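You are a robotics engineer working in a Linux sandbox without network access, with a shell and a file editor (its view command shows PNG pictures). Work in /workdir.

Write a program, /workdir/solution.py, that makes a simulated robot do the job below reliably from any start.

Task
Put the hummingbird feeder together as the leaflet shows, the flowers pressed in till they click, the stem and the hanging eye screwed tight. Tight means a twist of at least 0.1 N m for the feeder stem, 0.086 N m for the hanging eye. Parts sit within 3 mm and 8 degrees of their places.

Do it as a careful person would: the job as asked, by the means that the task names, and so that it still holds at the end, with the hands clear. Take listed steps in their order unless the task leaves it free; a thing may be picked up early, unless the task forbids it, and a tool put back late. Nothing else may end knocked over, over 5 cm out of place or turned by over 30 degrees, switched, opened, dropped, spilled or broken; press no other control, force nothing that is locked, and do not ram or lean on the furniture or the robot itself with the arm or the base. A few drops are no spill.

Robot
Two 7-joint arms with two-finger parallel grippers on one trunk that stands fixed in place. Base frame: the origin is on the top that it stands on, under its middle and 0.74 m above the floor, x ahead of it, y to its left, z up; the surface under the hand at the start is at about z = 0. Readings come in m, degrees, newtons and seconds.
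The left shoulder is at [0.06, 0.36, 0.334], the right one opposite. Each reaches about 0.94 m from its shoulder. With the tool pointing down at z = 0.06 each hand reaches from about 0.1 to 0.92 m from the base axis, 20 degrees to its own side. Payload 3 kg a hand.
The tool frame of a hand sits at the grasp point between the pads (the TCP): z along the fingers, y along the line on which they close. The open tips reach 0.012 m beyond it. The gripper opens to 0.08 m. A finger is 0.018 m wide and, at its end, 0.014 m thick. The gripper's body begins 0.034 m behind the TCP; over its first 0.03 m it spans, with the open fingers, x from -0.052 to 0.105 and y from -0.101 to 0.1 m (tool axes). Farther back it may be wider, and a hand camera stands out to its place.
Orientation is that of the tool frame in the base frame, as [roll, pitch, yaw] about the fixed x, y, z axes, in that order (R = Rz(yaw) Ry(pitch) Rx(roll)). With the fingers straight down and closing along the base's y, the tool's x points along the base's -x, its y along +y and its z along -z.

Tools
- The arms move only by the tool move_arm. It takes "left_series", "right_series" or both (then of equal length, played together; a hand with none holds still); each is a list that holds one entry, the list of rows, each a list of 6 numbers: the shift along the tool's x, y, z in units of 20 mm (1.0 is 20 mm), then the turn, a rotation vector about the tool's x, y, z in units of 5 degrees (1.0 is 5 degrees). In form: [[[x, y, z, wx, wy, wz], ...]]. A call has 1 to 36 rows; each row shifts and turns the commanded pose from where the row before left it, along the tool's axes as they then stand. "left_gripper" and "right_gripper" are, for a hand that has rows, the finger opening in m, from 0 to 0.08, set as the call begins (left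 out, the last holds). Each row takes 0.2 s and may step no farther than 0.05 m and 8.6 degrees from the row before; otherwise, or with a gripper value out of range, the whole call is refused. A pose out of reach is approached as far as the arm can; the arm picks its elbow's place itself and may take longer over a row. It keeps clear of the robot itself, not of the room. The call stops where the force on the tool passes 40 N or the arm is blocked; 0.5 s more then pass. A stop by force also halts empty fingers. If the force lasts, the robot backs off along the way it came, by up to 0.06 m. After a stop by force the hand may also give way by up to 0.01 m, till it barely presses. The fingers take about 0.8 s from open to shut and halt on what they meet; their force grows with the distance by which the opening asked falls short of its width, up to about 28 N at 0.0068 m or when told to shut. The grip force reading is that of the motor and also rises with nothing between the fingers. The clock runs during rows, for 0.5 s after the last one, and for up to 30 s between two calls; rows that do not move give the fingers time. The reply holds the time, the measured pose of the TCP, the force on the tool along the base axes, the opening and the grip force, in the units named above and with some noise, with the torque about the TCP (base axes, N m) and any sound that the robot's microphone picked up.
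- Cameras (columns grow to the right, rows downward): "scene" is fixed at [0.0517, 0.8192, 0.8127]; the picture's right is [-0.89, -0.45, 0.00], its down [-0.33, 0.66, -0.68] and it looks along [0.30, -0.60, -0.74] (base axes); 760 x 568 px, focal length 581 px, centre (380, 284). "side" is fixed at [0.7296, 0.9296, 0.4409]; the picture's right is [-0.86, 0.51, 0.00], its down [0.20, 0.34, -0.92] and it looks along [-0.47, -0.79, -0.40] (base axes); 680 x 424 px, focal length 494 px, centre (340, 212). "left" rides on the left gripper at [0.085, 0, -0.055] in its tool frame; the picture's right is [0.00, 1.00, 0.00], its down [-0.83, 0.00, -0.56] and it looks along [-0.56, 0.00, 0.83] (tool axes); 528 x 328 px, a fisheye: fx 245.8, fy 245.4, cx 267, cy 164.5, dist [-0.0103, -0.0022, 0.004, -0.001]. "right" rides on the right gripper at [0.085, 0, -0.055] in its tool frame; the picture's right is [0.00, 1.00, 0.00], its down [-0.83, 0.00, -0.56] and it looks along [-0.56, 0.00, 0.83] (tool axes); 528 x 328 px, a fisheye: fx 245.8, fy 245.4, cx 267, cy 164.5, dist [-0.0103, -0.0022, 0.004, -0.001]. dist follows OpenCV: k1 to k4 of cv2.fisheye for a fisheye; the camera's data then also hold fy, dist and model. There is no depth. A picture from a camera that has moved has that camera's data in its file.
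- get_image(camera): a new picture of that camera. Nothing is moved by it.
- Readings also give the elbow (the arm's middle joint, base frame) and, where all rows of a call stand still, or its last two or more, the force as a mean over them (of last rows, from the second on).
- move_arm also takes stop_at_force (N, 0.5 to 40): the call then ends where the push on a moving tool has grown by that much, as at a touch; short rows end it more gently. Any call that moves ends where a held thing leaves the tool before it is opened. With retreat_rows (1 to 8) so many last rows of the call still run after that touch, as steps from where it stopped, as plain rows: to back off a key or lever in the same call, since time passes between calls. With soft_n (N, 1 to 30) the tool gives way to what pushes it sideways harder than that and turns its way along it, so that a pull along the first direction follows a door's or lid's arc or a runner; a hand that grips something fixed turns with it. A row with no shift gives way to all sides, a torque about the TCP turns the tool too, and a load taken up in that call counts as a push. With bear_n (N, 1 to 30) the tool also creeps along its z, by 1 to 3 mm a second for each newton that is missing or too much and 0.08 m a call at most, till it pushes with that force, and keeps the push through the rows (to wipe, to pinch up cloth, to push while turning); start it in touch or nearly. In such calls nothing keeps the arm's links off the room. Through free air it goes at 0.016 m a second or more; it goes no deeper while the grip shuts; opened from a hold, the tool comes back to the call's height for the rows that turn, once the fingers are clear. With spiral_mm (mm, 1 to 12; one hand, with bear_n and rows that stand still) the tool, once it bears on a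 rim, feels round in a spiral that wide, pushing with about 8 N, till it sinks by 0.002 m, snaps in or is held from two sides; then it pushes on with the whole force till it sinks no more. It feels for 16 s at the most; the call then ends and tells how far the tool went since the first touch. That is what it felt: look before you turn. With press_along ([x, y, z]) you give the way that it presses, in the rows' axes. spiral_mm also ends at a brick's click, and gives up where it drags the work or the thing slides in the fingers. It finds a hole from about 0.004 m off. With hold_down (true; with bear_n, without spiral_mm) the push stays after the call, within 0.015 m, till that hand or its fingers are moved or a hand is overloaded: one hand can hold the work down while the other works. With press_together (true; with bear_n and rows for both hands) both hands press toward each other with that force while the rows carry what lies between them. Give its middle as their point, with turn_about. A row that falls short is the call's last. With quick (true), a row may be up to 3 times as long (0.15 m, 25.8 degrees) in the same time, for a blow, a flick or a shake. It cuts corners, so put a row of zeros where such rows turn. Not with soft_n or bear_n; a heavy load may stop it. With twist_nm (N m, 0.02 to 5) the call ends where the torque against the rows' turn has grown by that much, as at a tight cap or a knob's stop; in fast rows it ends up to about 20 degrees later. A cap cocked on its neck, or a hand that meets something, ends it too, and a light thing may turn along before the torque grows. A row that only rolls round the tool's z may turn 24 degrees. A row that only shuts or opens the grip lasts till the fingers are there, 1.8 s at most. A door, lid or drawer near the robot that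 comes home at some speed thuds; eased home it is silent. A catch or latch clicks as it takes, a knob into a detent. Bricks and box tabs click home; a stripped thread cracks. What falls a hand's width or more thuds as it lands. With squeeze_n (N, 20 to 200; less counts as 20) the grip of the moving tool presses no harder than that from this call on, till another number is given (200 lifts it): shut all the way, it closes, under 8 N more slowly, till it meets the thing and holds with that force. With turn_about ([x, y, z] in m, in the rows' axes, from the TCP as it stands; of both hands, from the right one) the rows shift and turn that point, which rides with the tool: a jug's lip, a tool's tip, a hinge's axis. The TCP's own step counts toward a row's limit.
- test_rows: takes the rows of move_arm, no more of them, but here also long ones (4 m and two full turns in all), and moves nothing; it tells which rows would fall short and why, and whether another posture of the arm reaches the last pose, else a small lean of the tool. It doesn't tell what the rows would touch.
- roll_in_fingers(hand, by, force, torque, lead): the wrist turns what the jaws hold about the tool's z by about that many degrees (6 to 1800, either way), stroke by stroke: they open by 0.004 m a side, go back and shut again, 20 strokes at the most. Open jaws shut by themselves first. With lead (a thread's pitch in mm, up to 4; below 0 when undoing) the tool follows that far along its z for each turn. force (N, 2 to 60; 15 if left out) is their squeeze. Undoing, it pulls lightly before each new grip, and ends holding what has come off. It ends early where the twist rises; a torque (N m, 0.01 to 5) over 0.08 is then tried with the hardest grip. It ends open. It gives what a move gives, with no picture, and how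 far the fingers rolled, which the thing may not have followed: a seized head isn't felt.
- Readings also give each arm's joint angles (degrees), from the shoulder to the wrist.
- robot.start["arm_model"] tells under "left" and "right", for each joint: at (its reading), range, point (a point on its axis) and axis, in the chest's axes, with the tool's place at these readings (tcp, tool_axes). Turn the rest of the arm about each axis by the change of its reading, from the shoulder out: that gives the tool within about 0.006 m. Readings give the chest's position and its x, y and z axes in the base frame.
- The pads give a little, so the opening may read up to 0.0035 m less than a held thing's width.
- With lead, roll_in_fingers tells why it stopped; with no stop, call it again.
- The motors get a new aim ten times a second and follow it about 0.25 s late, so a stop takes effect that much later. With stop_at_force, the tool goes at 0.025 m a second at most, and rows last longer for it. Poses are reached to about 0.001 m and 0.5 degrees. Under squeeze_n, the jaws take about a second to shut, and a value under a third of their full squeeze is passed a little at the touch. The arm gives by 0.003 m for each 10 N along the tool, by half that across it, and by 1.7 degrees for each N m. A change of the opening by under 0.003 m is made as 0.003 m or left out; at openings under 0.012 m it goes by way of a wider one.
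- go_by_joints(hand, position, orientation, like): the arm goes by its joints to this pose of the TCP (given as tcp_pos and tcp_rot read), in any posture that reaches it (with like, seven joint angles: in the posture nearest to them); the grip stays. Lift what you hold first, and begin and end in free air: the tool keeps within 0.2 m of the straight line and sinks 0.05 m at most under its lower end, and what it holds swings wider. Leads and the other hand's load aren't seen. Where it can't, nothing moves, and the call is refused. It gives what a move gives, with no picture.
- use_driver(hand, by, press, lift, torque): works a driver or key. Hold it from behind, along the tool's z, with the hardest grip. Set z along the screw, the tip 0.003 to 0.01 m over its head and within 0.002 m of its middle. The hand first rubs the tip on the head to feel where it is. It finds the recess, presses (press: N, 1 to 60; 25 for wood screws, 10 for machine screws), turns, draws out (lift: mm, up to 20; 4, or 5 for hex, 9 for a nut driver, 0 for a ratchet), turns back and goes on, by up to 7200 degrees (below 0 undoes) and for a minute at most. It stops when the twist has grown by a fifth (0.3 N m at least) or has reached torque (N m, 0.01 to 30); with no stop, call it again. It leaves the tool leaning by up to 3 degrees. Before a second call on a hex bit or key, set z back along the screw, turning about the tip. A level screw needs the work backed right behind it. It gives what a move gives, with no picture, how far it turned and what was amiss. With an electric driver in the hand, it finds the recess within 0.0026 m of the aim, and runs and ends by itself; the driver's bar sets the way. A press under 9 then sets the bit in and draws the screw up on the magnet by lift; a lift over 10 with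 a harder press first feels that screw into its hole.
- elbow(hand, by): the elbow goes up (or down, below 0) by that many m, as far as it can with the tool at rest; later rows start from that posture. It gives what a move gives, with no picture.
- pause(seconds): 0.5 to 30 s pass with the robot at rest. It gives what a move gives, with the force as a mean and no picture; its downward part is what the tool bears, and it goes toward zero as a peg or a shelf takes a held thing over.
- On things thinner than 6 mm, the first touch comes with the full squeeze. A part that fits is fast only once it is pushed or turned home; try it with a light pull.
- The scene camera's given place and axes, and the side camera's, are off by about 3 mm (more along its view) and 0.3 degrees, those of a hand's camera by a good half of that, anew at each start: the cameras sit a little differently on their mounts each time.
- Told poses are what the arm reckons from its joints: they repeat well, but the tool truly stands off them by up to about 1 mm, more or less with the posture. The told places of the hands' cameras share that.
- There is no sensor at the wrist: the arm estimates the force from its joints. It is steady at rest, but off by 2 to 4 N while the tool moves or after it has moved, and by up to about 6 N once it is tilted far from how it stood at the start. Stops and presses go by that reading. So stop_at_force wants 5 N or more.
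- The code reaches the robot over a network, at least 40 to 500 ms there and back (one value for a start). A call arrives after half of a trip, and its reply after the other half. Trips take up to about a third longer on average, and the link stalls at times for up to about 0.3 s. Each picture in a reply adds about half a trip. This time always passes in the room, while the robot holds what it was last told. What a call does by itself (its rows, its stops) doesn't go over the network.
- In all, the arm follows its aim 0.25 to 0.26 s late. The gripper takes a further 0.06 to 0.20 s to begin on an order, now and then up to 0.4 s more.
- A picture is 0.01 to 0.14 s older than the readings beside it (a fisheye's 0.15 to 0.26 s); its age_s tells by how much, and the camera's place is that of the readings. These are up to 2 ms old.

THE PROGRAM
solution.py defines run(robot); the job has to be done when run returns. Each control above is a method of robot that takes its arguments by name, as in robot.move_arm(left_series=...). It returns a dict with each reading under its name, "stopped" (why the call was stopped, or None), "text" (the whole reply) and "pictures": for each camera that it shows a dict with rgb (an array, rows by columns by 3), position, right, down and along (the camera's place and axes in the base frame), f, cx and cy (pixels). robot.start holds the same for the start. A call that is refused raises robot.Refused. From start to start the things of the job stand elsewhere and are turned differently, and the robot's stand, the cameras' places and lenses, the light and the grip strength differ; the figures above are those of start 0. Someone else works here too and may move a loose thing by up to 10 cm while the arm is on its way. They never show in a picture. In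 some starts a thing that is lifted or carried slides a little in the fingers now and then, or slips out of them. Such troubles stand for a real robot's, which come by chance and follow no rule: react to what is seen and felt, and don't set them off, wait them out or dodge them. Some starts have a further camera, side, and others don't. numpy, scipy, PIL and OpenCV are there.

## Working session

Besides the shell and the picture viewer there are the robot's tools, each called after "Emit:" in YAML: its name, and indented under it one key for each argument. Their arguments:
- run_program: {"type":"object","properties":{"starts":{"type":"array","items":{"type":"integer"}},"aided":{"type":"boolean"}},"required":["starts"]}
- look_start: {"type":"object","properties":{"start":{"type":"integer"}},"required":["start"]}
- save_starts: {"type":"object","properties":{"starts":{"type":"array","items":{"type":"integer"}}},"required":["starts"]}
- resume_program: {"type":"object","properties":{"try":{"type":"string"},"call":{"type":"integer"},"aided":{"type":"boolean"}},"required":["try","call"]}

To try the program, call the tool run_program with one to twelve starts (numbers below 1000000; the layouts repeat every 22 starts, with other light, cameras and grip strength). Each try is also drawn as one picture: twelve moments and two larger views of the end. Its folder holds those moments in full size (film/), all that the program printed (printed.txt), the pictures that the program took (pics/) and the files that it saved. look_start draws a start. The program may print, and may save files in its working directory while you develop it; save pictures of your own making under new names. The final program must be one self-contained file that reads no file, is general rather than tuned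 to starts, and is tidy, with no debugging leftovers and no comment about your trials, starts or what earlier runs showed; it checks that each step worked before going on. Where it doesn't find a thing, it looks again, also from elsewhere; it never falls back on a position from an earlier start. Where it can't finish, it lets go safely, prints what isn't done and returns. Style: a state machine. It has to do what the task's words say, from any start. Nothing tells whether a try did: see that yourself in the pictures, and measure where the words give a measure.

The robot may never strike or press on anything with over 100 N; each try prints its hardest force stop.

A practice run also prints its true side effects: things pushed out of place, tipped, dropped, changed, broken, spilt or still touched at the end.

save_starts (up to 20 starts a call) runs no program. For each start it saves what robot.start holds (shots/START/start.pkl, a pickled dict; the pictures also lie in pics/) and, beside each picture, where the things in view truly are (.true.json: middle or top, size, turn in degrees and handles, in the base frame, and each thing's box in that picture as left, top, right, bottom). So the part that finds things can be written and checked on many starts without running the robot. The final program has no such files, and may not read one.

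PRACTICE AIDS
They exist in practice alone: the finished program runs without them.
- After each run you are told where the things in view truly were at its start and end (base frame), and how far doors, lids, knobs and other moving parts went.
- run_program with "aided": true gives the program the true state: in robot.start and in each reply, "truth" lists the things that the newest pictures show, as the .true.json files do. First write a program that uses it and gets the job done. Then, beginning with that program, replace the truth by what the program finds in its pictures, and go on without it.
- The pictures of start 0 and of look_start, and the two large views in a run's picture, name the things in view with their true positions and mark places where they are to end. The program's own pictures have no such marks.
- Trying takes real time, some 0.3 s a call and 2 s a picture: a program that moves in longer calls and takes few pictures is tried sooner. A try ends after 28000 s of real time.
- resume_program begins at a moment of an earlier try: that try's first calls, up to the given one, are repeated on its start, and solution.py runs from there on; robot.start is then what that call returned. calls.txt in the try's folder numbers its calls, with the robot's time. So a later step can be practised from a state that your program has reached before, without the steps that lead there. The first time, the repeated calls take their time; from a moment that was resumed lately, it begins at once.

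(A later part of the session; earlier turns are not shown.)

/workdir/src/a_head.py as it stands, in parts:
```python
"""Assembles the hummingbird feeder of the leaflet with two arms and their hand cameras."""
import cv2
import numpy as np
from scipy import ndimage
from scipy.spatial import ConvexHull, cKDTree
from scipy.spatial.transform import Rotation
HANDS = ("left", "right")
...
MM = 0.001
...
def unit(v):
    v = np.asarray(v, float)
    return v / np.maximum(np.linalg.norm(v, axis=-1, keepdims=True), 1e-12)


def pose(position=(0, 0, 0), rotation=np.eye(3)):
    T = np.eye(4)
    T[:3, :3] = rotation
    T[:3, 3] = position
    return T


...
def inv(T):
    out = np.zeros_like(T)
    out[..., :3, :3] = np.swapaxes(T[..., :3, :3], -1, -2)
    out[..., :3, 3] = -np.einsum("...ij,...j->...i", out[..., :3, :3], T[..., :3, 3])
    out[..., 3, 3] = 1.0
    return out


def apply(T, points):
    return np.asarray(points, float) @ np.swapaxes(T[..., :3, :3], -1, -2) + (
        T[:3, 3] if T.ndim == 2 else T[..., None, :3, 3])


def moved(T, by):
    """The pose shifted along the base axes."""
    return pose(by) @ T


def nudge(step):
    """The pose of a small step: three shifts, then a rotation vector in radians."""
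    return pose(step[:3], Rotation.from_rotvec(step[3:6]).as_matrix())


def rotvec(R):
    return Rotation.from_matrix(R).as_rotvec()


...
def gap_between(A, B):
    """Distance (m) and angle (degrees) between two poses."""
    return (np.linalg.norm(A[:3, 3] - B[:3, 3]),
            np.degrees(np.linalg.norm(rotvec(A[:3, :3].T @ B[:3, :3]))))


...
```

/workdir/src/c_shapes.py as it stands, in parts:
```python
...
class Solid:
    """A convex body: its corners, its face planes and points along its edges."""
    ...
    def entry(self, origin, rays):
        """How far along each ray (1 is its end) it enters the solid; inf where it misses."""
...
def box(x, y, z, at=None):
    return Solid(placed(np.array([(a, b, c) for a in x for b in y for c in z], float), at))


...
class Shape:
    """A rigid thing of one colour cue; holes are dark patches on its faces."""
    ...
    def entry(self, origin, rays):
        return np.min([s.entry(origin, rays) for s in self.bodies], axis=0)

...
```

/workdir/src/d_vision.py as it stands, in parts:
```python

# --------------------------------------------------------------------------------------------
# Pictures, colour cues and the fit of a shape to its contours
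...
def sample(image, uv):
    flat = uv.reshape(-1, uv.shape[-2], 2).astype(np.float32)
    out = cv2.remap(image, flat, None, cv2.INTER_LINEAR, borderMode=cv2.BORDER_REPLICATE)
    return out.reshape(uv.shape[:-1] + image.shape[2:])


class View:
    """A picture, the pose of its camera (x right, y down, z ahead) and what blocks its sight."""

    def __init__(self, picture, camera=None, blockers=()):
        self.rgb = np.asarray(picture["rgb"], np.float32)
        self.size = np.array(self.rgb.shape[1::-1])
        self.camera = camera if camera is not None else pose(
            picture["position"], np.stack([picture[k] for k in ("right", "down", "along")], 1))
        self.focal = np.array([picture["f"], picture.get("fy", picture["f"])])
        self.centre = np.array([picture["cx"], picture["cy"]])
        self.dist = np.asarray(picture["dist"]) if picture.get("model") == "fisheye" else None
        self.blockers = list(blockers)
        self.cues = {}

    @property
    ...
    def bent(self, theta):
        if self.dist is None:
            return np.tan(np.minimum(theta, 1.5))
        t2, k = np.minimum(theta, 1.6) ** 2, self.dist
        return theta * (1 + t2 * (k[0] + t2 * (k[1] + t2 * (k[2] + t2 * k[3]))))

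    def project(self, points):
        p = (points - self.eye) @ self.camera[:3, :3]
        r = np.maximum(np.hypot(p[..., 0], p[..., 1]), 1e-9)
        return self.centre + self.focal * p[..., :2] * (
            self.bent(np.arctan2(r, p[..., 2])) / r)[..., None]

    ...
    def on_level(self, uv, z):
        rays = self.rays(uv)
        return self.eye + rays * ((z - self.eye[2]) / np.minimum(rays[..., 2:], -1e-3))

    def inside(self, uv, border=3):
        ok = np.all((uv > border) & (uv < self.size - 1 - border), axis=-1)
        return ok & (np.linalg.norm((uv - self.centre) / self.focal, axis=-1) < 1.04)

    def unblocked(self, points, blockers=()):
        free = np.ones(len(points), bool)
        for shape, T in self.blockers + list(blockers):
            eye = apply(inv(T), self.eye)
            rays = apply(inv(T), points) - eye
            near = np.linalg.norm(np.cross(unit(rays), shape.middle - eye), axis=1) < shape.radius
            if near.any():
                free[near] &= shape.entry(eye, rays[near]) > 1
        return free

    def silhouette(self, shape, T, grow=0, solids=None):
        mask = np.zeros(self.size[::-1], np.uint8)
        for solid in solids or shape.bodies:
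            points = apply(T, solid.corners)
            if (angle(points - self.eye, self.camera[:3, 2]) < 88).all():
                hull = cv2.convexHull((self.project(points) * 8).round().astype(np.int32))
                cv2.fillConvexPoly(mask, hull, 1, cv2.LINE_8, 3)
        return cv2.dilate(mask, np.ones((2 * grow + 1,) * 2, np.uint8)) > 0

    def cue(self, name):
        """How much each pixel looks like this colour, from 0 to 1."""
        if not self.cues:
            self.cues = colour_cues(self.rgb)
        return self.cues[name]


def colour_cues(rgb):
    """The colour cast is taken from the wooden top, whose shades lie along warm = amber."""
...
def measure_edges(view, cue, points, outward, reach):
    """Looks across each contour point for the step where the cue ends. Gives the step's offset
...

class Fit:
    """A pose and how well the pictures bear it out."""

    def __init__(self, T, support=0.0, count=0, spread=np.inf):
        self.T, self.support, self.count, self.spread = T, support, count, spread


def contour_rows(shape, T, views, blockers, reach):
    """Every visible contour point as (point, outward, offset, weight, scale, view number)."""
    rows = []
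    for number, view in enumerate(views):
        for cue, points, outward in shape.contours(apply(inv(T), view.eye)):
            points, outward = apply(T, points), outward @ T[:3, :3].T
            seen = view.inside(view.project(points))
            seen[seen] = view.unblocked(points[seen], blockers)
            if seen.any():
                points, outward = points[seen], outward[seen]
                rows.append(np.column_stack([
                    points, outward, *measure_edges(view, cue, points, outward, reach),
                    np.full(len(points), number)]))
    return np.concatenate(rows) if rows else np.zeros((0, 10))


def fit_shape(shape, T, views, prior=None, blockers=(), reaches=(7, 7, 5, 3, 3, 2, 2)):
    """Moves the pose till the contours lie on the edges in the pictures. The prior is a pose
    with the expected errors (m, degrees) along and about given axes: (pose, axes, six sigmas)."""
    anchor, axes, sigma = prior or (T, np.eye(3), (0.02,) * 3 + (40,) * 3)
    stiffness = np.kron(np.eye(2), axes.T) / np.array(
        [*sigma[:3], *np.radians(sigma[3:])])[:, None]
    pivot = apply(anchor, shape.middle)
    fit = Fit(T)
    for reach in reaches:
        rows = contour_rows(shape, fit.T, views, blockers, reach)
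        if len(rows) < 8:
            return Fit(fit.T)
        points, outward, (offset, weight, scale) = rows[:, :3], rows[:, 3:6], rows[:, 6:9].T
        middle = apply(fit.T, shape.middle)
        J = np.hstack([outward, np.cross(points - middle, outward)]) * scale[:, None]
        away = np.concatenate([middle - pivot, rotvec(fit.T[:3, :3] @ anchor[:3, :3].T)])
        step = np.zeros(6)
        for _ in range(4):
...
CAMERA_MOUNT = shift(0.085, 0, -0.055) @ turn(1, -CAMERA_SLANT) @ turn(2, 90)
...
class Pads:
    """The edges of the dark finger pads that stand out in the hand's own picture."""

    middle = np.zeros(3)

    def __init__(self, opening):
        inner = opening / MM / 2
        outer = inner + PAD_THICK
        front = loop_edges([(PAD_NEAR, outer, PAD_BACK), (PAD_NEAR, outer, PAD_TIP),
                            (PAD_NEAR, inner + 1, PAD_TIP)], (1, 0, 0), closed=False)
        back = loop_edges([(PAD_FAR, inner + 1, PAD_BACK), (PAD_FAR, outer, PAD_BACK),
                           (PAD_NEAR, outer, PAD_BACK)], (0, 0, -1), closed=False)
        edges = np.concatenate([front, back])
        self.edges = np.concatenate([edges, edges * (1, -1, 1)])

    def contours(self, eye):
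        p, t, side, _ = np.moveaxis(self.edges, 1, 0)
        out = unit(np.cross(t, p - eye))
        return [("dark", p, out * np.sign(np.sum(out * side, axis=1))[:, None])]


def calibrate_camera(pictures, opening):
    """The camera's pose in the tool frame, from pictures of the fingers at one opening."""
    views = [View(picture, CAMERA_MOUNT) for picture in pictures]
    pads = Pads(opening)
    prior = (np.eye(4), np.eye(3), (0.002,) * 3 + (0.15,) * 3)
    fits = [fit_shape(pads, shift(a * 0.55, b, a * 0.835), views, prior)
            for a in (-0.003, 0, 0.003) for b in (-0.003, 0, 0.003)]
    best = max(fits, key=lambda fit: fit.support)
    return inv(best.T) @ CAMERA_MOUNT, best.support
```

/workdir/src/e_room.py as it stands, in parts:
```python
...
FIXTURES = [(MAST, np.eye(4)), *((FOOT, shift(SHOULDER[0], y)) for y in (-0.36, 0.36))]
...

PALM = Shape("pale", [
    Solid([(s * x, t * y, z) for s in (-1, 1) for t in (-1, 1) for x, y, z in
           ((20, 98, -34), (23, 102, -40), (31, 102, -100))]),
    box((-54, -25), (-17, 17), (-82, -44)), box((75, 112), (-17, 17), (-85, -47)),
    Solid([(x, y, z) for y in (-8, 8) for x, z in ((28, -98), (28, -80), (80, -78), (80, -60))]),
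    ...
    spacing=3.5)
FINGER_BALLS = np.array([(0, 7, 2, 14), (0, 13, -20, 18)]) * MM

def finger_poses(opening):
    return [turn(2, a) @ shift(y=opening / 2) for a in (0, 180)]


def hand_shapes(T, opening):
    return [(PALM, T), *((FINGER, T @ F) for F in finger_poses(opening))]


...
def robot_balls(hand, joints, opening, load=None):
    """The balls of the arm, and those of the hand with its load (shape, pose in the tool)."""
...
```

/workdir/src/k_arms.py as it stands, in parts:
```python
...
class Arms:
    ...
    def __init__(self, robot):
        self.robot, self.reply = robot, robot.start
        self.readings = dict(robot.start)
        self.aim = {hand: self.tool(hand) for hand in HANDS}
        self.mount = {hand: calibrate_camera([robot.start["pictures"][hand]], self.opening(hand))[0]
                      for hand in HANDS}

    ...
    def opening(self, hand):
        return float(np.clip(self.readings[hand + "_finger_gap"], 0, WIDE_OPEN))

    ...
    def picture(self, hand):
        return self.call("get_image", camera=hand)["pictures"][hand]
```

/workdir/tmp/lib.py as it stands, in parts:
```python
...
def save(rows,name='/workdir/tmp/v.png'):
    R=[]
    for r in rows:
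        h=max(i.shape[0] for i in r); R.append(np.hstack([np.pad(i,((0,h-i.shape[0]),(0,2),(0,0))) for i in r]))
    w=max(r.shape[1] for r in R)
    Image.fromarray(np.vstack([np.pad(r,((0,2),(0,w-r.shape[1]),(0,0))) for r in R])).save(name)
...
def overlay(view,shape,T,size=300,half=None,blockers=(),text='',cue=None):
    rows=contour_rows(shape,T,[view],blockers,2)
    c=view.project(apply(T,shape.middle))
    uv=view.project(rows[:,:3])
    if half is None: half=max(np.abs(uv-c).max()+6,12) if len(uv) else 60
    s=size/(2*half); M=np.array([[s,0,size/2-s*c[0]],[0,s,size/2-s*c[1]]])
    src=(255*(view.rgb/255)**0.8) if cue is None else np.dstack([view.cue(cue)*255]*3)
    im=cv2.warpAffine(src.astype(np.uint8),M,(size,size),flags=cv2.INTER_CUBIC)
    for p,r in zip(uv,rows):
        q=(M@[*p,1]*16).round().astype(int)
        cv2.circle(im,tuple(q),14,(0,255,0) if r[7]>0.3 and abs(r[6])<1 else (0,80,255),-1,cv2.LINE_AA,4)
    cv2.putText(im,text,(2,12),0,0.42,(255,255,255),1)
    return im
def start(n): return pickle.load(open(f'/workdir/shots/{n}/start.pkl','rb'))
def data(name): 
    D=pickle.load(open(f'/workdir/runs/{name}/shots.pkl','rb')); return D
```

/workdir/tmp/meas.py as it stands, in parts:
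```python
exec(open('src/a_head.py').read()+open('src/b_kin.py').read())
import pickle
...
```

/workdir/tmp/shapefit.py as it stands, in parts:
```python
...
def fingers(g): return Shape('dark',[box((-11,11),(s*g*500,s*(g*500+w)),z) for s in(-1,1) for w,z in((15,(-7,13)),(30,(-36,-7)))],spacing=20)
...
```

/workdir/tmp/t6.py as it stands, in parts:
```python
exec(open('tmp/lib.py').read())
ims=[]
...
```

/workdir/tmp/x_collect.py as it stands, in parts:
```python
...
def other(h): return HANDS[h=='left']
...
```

View /workdir/tmp/v.png

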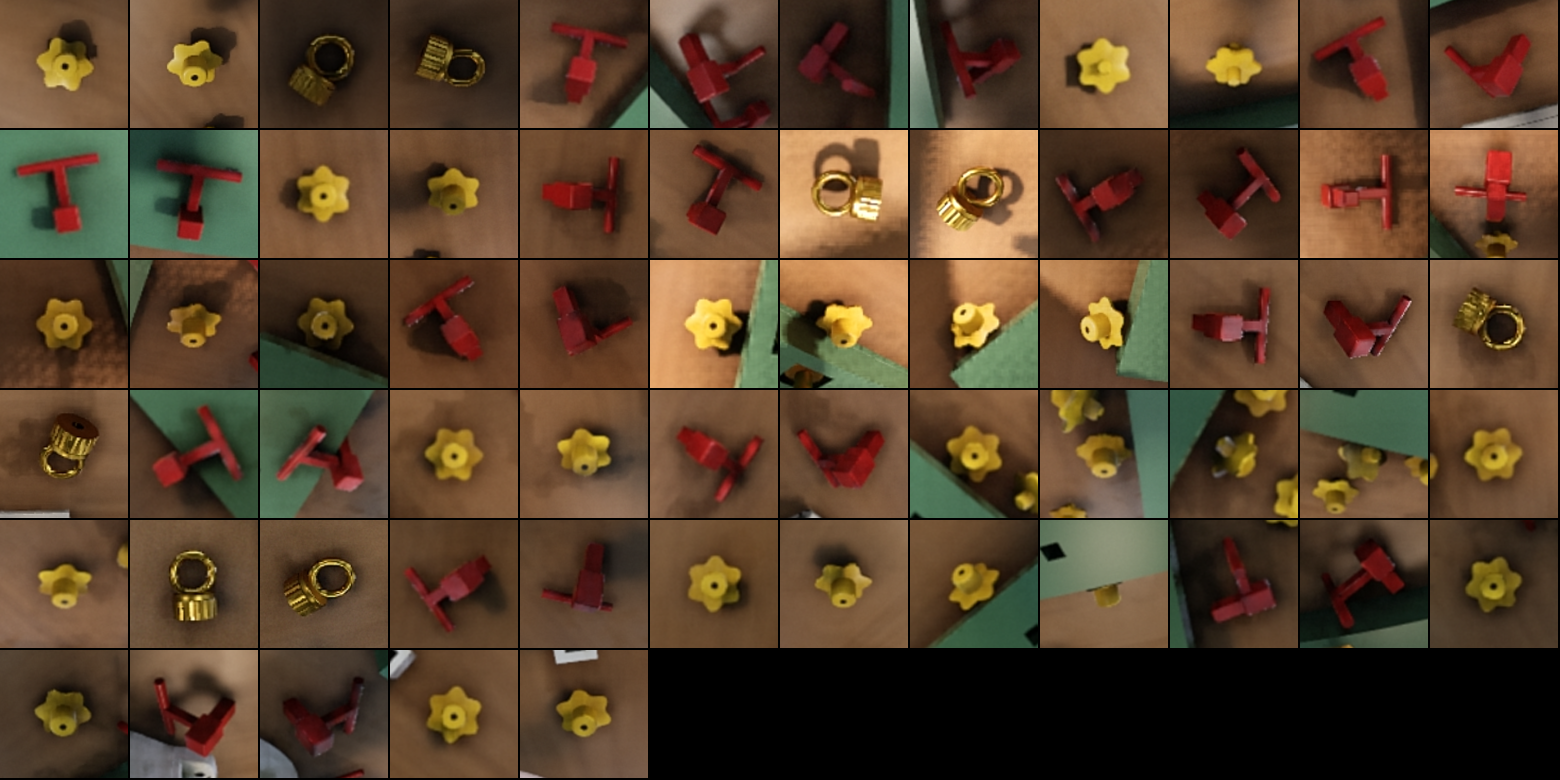

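```bash
cd /workdir; python - <<'E'
s=open('src/d_vision.py').read()
# View: blockers + balls + open mask
s=s.replace('''    def __init__(self, picture, camera=None, blockers=()):
        self.rgb = np.asarray(picture["rgb"], np.float32)
        self.size = np.array(self.rgb.shape[1::-1])
        self.camera = camera if camera is not None else pose(
            picture["position"], np.stack([picture[k] for k in ("right", "down", "along")], 1))
''','''    def __init__(self, picture, camera, blockers=(), balls=np.zeros((0, 4))):
        self.rgb = np.asarray(picture["rgb"], np.float32)
        self.size = np.array(self.rgb.shape[1::-1])
        self.camera = camera
''')
s=s.replace('''        self.dist = np.asarray(picture["dist"]) if picture.get("model") == "fisheye" else None
        self.blockers = list(blockers)
        self.cues = {}
''','''        self.dist = np.asarray(picture["dist"])
        self.blockers, self.balls = list(blockers), balls
        self.cues = {}
''')
s=s.replace('''        if self.dist is None:
            return np.tan(np.minimum(theta, 1.5))
''','')
s=s.replace('''        free = np.ones(len(points), bool)
        for shape, T in self.blockers + list(blockers):
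            eye = apply(inv(T), self.eye)
            rays = apply(inv(T), points) - eye
            near = np.linalg.norm(np.cross(unit(rays), shape.middle - eye), axis=1) < shape.radius
            if near.any():
                free[near] &= shape.entry(eye, rays[near]) > 1
        return free
''','''        """Which of the points the robot and these (shape, pose) pairs leave in sight."""
        blockers = self.blockers + list(blockers)
        bounds = [(*apply(T, shape.middle), shape.radius) for shape, T in blockers]
        balls = np.concatenate([np.reshape(bounds, (-1, 4)), self.balls])
        rays, centres = points - self.eye, balls[:, :3] - self.eye
        lengths, dots = np.sum(rays ** 2, axis=1), centres @ rays.T
        t = np.clip(dots / lengths, 0, 1)
        met = (np.sum(centres ** 2, axis=1) - balls[:, 3] ** 2)[:, None] < t * (2 * dots - t * lengths)
        free = ~met[len(blockers):].any(axis=0)
        for (shape, T), near in zip(blockers, met):
            near = near & free
            if near.any():
                free[near] = shape.entry(apply(inv(T), self.eye), rays[near] @ T[:3, :3]) > 1
        return free
''')
i=s.index('    def silhouette'); j=s.index('    def cue(self')
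s=s[:i]+'''    def seen(self, points, blockers=()):
        seen = self.inside(self.project(points))
        seen[seen] = self.unblocked(points[seen], blockers)
        return seen

    def open_to_table(self, blockers=()):
        """A picture that is 1 where the sight down to the table is free, else 0."""
        grid = np.stack(np.meshgrid(*(np.arange(1, n, 3.0) for n in self.size)), axis=-1)
        free = self.seen(self.on_level(grid.reshape(-1, 2), 0.03), blockers).reshape(grid.shape[:2])
        free = cv2.erode(free.astype(np.float32), np.ones((3, 3)))
        return cv2.resize(free, tuple(self.size), interpolation=cv2.INTER_NEAREST)

    def shifted(self, by):
        view = copy.copy(self)
        view.camera = moved(self.camera, by)
        return view

'''+s[j:]
s=s.replace('''        if not self.cues:
            self.cues = colour_cues(self.rgb)
''','''        if not self.cues:
            self.cues.update(colour_cues(self.rgb))
''')
i=s.index('class Fit:'); j=s.index('# ------',i)
s=s[:i]+'''class Fit:
    """A shape, a guess at its pose, and how well the pictures bear it out. The pose is expected
    within sigma of the first guess: mm along, then degrees about, the given axes."""

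    def __init__(self, shape, T, sigma=(20, 20, 20, 40, 40, 40), axes=np.eye(3), pivot=None):
        self.shape, self.T, self.guess = shape, T, T
        self.pivot = shape.middle if pivot is None else pivot
        self.stiffness = np.kron(np.eye(2), axes.T) / np.concatenate(
            [np.multiply(sigma[:3], MM), np.radians(sigma[3:])])[:, None]
        self.support, self.count, self.supports, self.score = 0.0, 0, [], -np.inf

    def drift(self):
        return np.concatenate([apply(self.T, self.pivot) - apply(self.guess, self.pivot),
                               rotvec(self.T[:3, :3] @ self.guess[:3, :3].T)])

    def advance(self, step):
        pivot = apply(self.T, self.pivot)
        self.T = pose(pivot) @ nudge(step) @ pose(-pivot) @ self.T


def contour_rows(shape, T, view, blockers, reach):
    """Every visible contour point as a row of point, outward direction, offset, weight, scale."""
    rows = [np.zeros((0, 9))]
    for cue, points, outward in shape.contours(apply(inv(T), view.eye)):
        points, outward = apply(T, points), outward @ T[:3, :3].T
        seen = view.seen(points, blockers)
        if seen.any():
            points, outward = points[seen], outward[seen]
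            rows.append(np.column_stack([points, outward,
                                         *measure_edges(view, cue, points, outward, reach)]))
    return np.concatenate(rows)


def refine(fits, views, blockers=(), reaches=(7, 7, 5, 3, 3, 2, 2), slack=0.5):
    """Moves the poses till their contours lie on the edges in the pictures. The poses hold for
    the first view; the other cameras may be about slack mm off where they are thought to be."""
    size = 6 * len(fits) + 3 * len(views)
    offsets = np.zeros((len(views), 3))
    stiffness = block_diag(*(fit.stiffness for fit in fits), np.eye(3) / 1e-6,
                           np.eye(3 * len(views) - 3) / (slack * MM))
    prior = stiffness.T @ stiffness
    for reach in reaches:
        blocks, labels = [], []
        for f, fit in enumerate(fits):
            others = list(blockers) + [(other.shape, other.T) for other in fits if other is not fit]
            for v, view in enumerate(views):
                rows = contour_rows(fit.shape, fit.T, view.shifted(offsets[v]), others, reach)
                push = rows[:, 3:6] * rows[:, 8:]
                J = np.zeros((len(rows), size))
                J[:, 6 * f:6 * f + 6] = np.hstack(
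                    [push, np.cross(rows[:, :3] - apply(fit.T, fit.pivot), push)])
                J[:, 6 * len(fits) + 3 * v:][:, :3] = -push
                blocks.append(np.hstack([J, rows[:, 6:8]]))
                labels.append(np.tile((f, v), (len(rows), 1)))
        rows, labels = np.concatenate(blocks), np.concatenate(labels)
        J, offset, weight = rows[:, :size], rows[:, size], rows[:, size + 1]
        away = np.concatenate([*(fit.drift() for fit in fits), offsets.ravel()])
        step = np.zeros(size)
        for _ in range(4):
            w = weight / (1 + ((offset - J @ step) / (0.25 * reach)) ** 2) / (0.4 * reach) ** 2
            step = np.linalg.solve(J.T @ (J * w[:, None]) + prior, J.T @ (w * offset) - prior @ away)
        offsets += step[6 * len(fits):].reshape(-1, 3)
        good = (weight > 0.3) & (np.abs(offset - J @ step) < 1.0)
        for f, fit in enumerate(fits):
            fit.advance(step[6 * f:6 * f + 6])
            own = labels[:, 0] == f
            fit.count = good[own].sum()
            fit.support = fit.count / (own.sum() + 3)
            fit.supports = [good[own & (labels[:, 1] == v)].sum()
                            / ((own & (labels[:, 1] == v)).sum() + 3) for v in range(len(views))]
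    return fits[0]


'''+s[j:]
i=s.index('def calibrate_camera')
s=s[:i]+'''def calibrate_camera(picture, opening):
    """The camera's pose in the tool frame, from a picture of the fingers."""
    view, pads = View(picture, CAMERA_MOUNT), Pads(opening)
    fits = [Fit(pads, np.eye(4), (2, 2, 2, 0.15, 0.15, 0.15)) for _ in range(9)]
    for fit, (up, across) in zip(fits, product((-3, 0, 3), repeat=2)):
        fit.T = pose(apply(CAMERA_MOUNT, np.array([across, up, 0]) * MM) - CAMERA_MOUNT[:3, 3])
        refine([fit], [view])
    return inv(max(fits, key=lambda fit: fit.support).T) @ CAMERA_MOUNT
'''
s=s.replace('''    middle = np.zeros(3)

    def __init__(self, opening):''','''    middle = np.zeros(3)

    def __init__(self, opening):''')
open('src/d_vision.py','w').write(s)
s=open('src/a_head.py').read()
s=s.replace("import cv2\n","import copy\nfrom itertools import product\n\nimport cv2\n").replace("from scipy.spatial import ConvexHull, cKDTree","from scipy.linalg import block_diag\nfrom scipy.spatial import ConvexHull")
open('src/a_head.py','w').write(s)
s=open('src/k_arms.py').read()
s=s.replace('calibrate_camera([robot.start["pictures"][hand]], self.opening(hand))[0]','calibrate_camera(robot.start["pictures"][hand], self.opening(hand))')
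open('src/k_arms.py','w').write(s)
s=open('src/e_room.py').read()
s=s.replace('''PALM = Shape("pale", [
    Solid([(s * x, t * y, z) for s in (-1, 1) for t in (-1, 1) for x, y, z in
           ((20, 98, -34), (23, 102, -40), (31, 102, -100))]),
    box((-54''','''PALM_BODY = Shape("pale", [Solid([(s * x, t * y, z) for s in (-1, 1) for t in (-1, 1) for x, y, z in
                                  ((20, 98, -34), (23, 102, -40), (31, 102, -100))])], spacing=50)
PALM = Shape("pale", [
    *PALM_BODY.solids, box((-54''')
s=s.replace('''FINGER_BALLS =''','''FINGER_SHADOW = Shape("dark", [Solid([(x, y, z) for x in (-11, 12) for y, z in (
    (-0.3, -36), (-0.3, 12.5), (15, 12.5), (29, -36))])], spacing=50)
FINGER_BALLS =''')
open('src/e_room.py','w').write(s)
s=open('tmp/lib.py').read()
s=s.replace("contour_rows(shape,T,[view],blockers,2)","contour_rows(shape,T,view,blockers,2)")
s+='''
def mkview(s):
    h=s['hand'];o=HANDS[h=='left'];T=s['pose'][h]
    bl=[(PALM_BODY,T)]+[(FINGER_SHADOW,T@F) for F in finger_poses(s['gap'][h])]+hand_shapes(s['pose'][o],s['gap'][o])+FIXTURES
    return View(s['pic'],T@s['mount'],bl,np.concatenate([robot_balls(k,s['q'][k],0.08)[0] for k in HANDS]))
'''
open('tmp/lib.py','w').write(s)
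E
cat > tmp/t7.py <<'E'
exec(open('tmp/lib.py').read())
print(gap_between(calibrate_camera(start(0)['pictures']['left'],0.0801),data('008_start0')['shots'][0]['mount']))
CELL=0.004
XS,YS=np.arange(-0.1,0.85,CELL),np.arange(-1.0,1.0,CELL)
def chart(views,opens,cue,z):
    P=np.stack([*np.meshgrid(XS,YS,indexing='ij'),np.full((len(XS),len(YS)),z)],-1)
    tot=0;W=1e-3
    for v,o in zip(views,opens):
        uv=v.project(P); d=P-v.eye; w=sample(o,uv)*v.inside(uv)*(d[...,2]**2/np.sum(d*d,-1))**3
        tot=tot+(w[...,None]*sample(v.rgb,uv) if cue=='rgb' else w*sample(v.cue(cue),uv)); W=W+w
    return tot/(W[...,None] if cue=='rgb' else W)
rows=[]
for n in (0,3,6,12):
    D=data(f'008_start{n}'); V=[mkview(s) for s in D['shots'] if s['tag']=='survey']
    t=time.time();O=[v.open_to_table() for v in V];t1=time.time()
    r=[chart(V,O,'rgb',0.01).astype(np.uint8)]
    c=lambda k,z=0.012:chart(V,O,k,z)
    r.append((255*np.dstack([c('red'),c('green',0.026),c('pale')])).astype(np.uint8))
    r.append((255*np.dstack([np.maximum(c('wood',0)*0.5,c('brass')),c('yellow'),c('teal')])).astype(np.uint8))
    print(t1-t,time.time()-t1)
    rows.append([i[::-1,::-1] for i in r])
save(rows)
E
python tmp/t7.py
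```

```text
(np.float64(8.961317950531301e-05), np.float64(0.0025381462260807273))
0.18846917152404785 0.9015102386474609
0.13952374458312988 0.8687698841094971
0.14270687103271484 0.8863141536712646
0.1381545066833496 0.909102201461792
```

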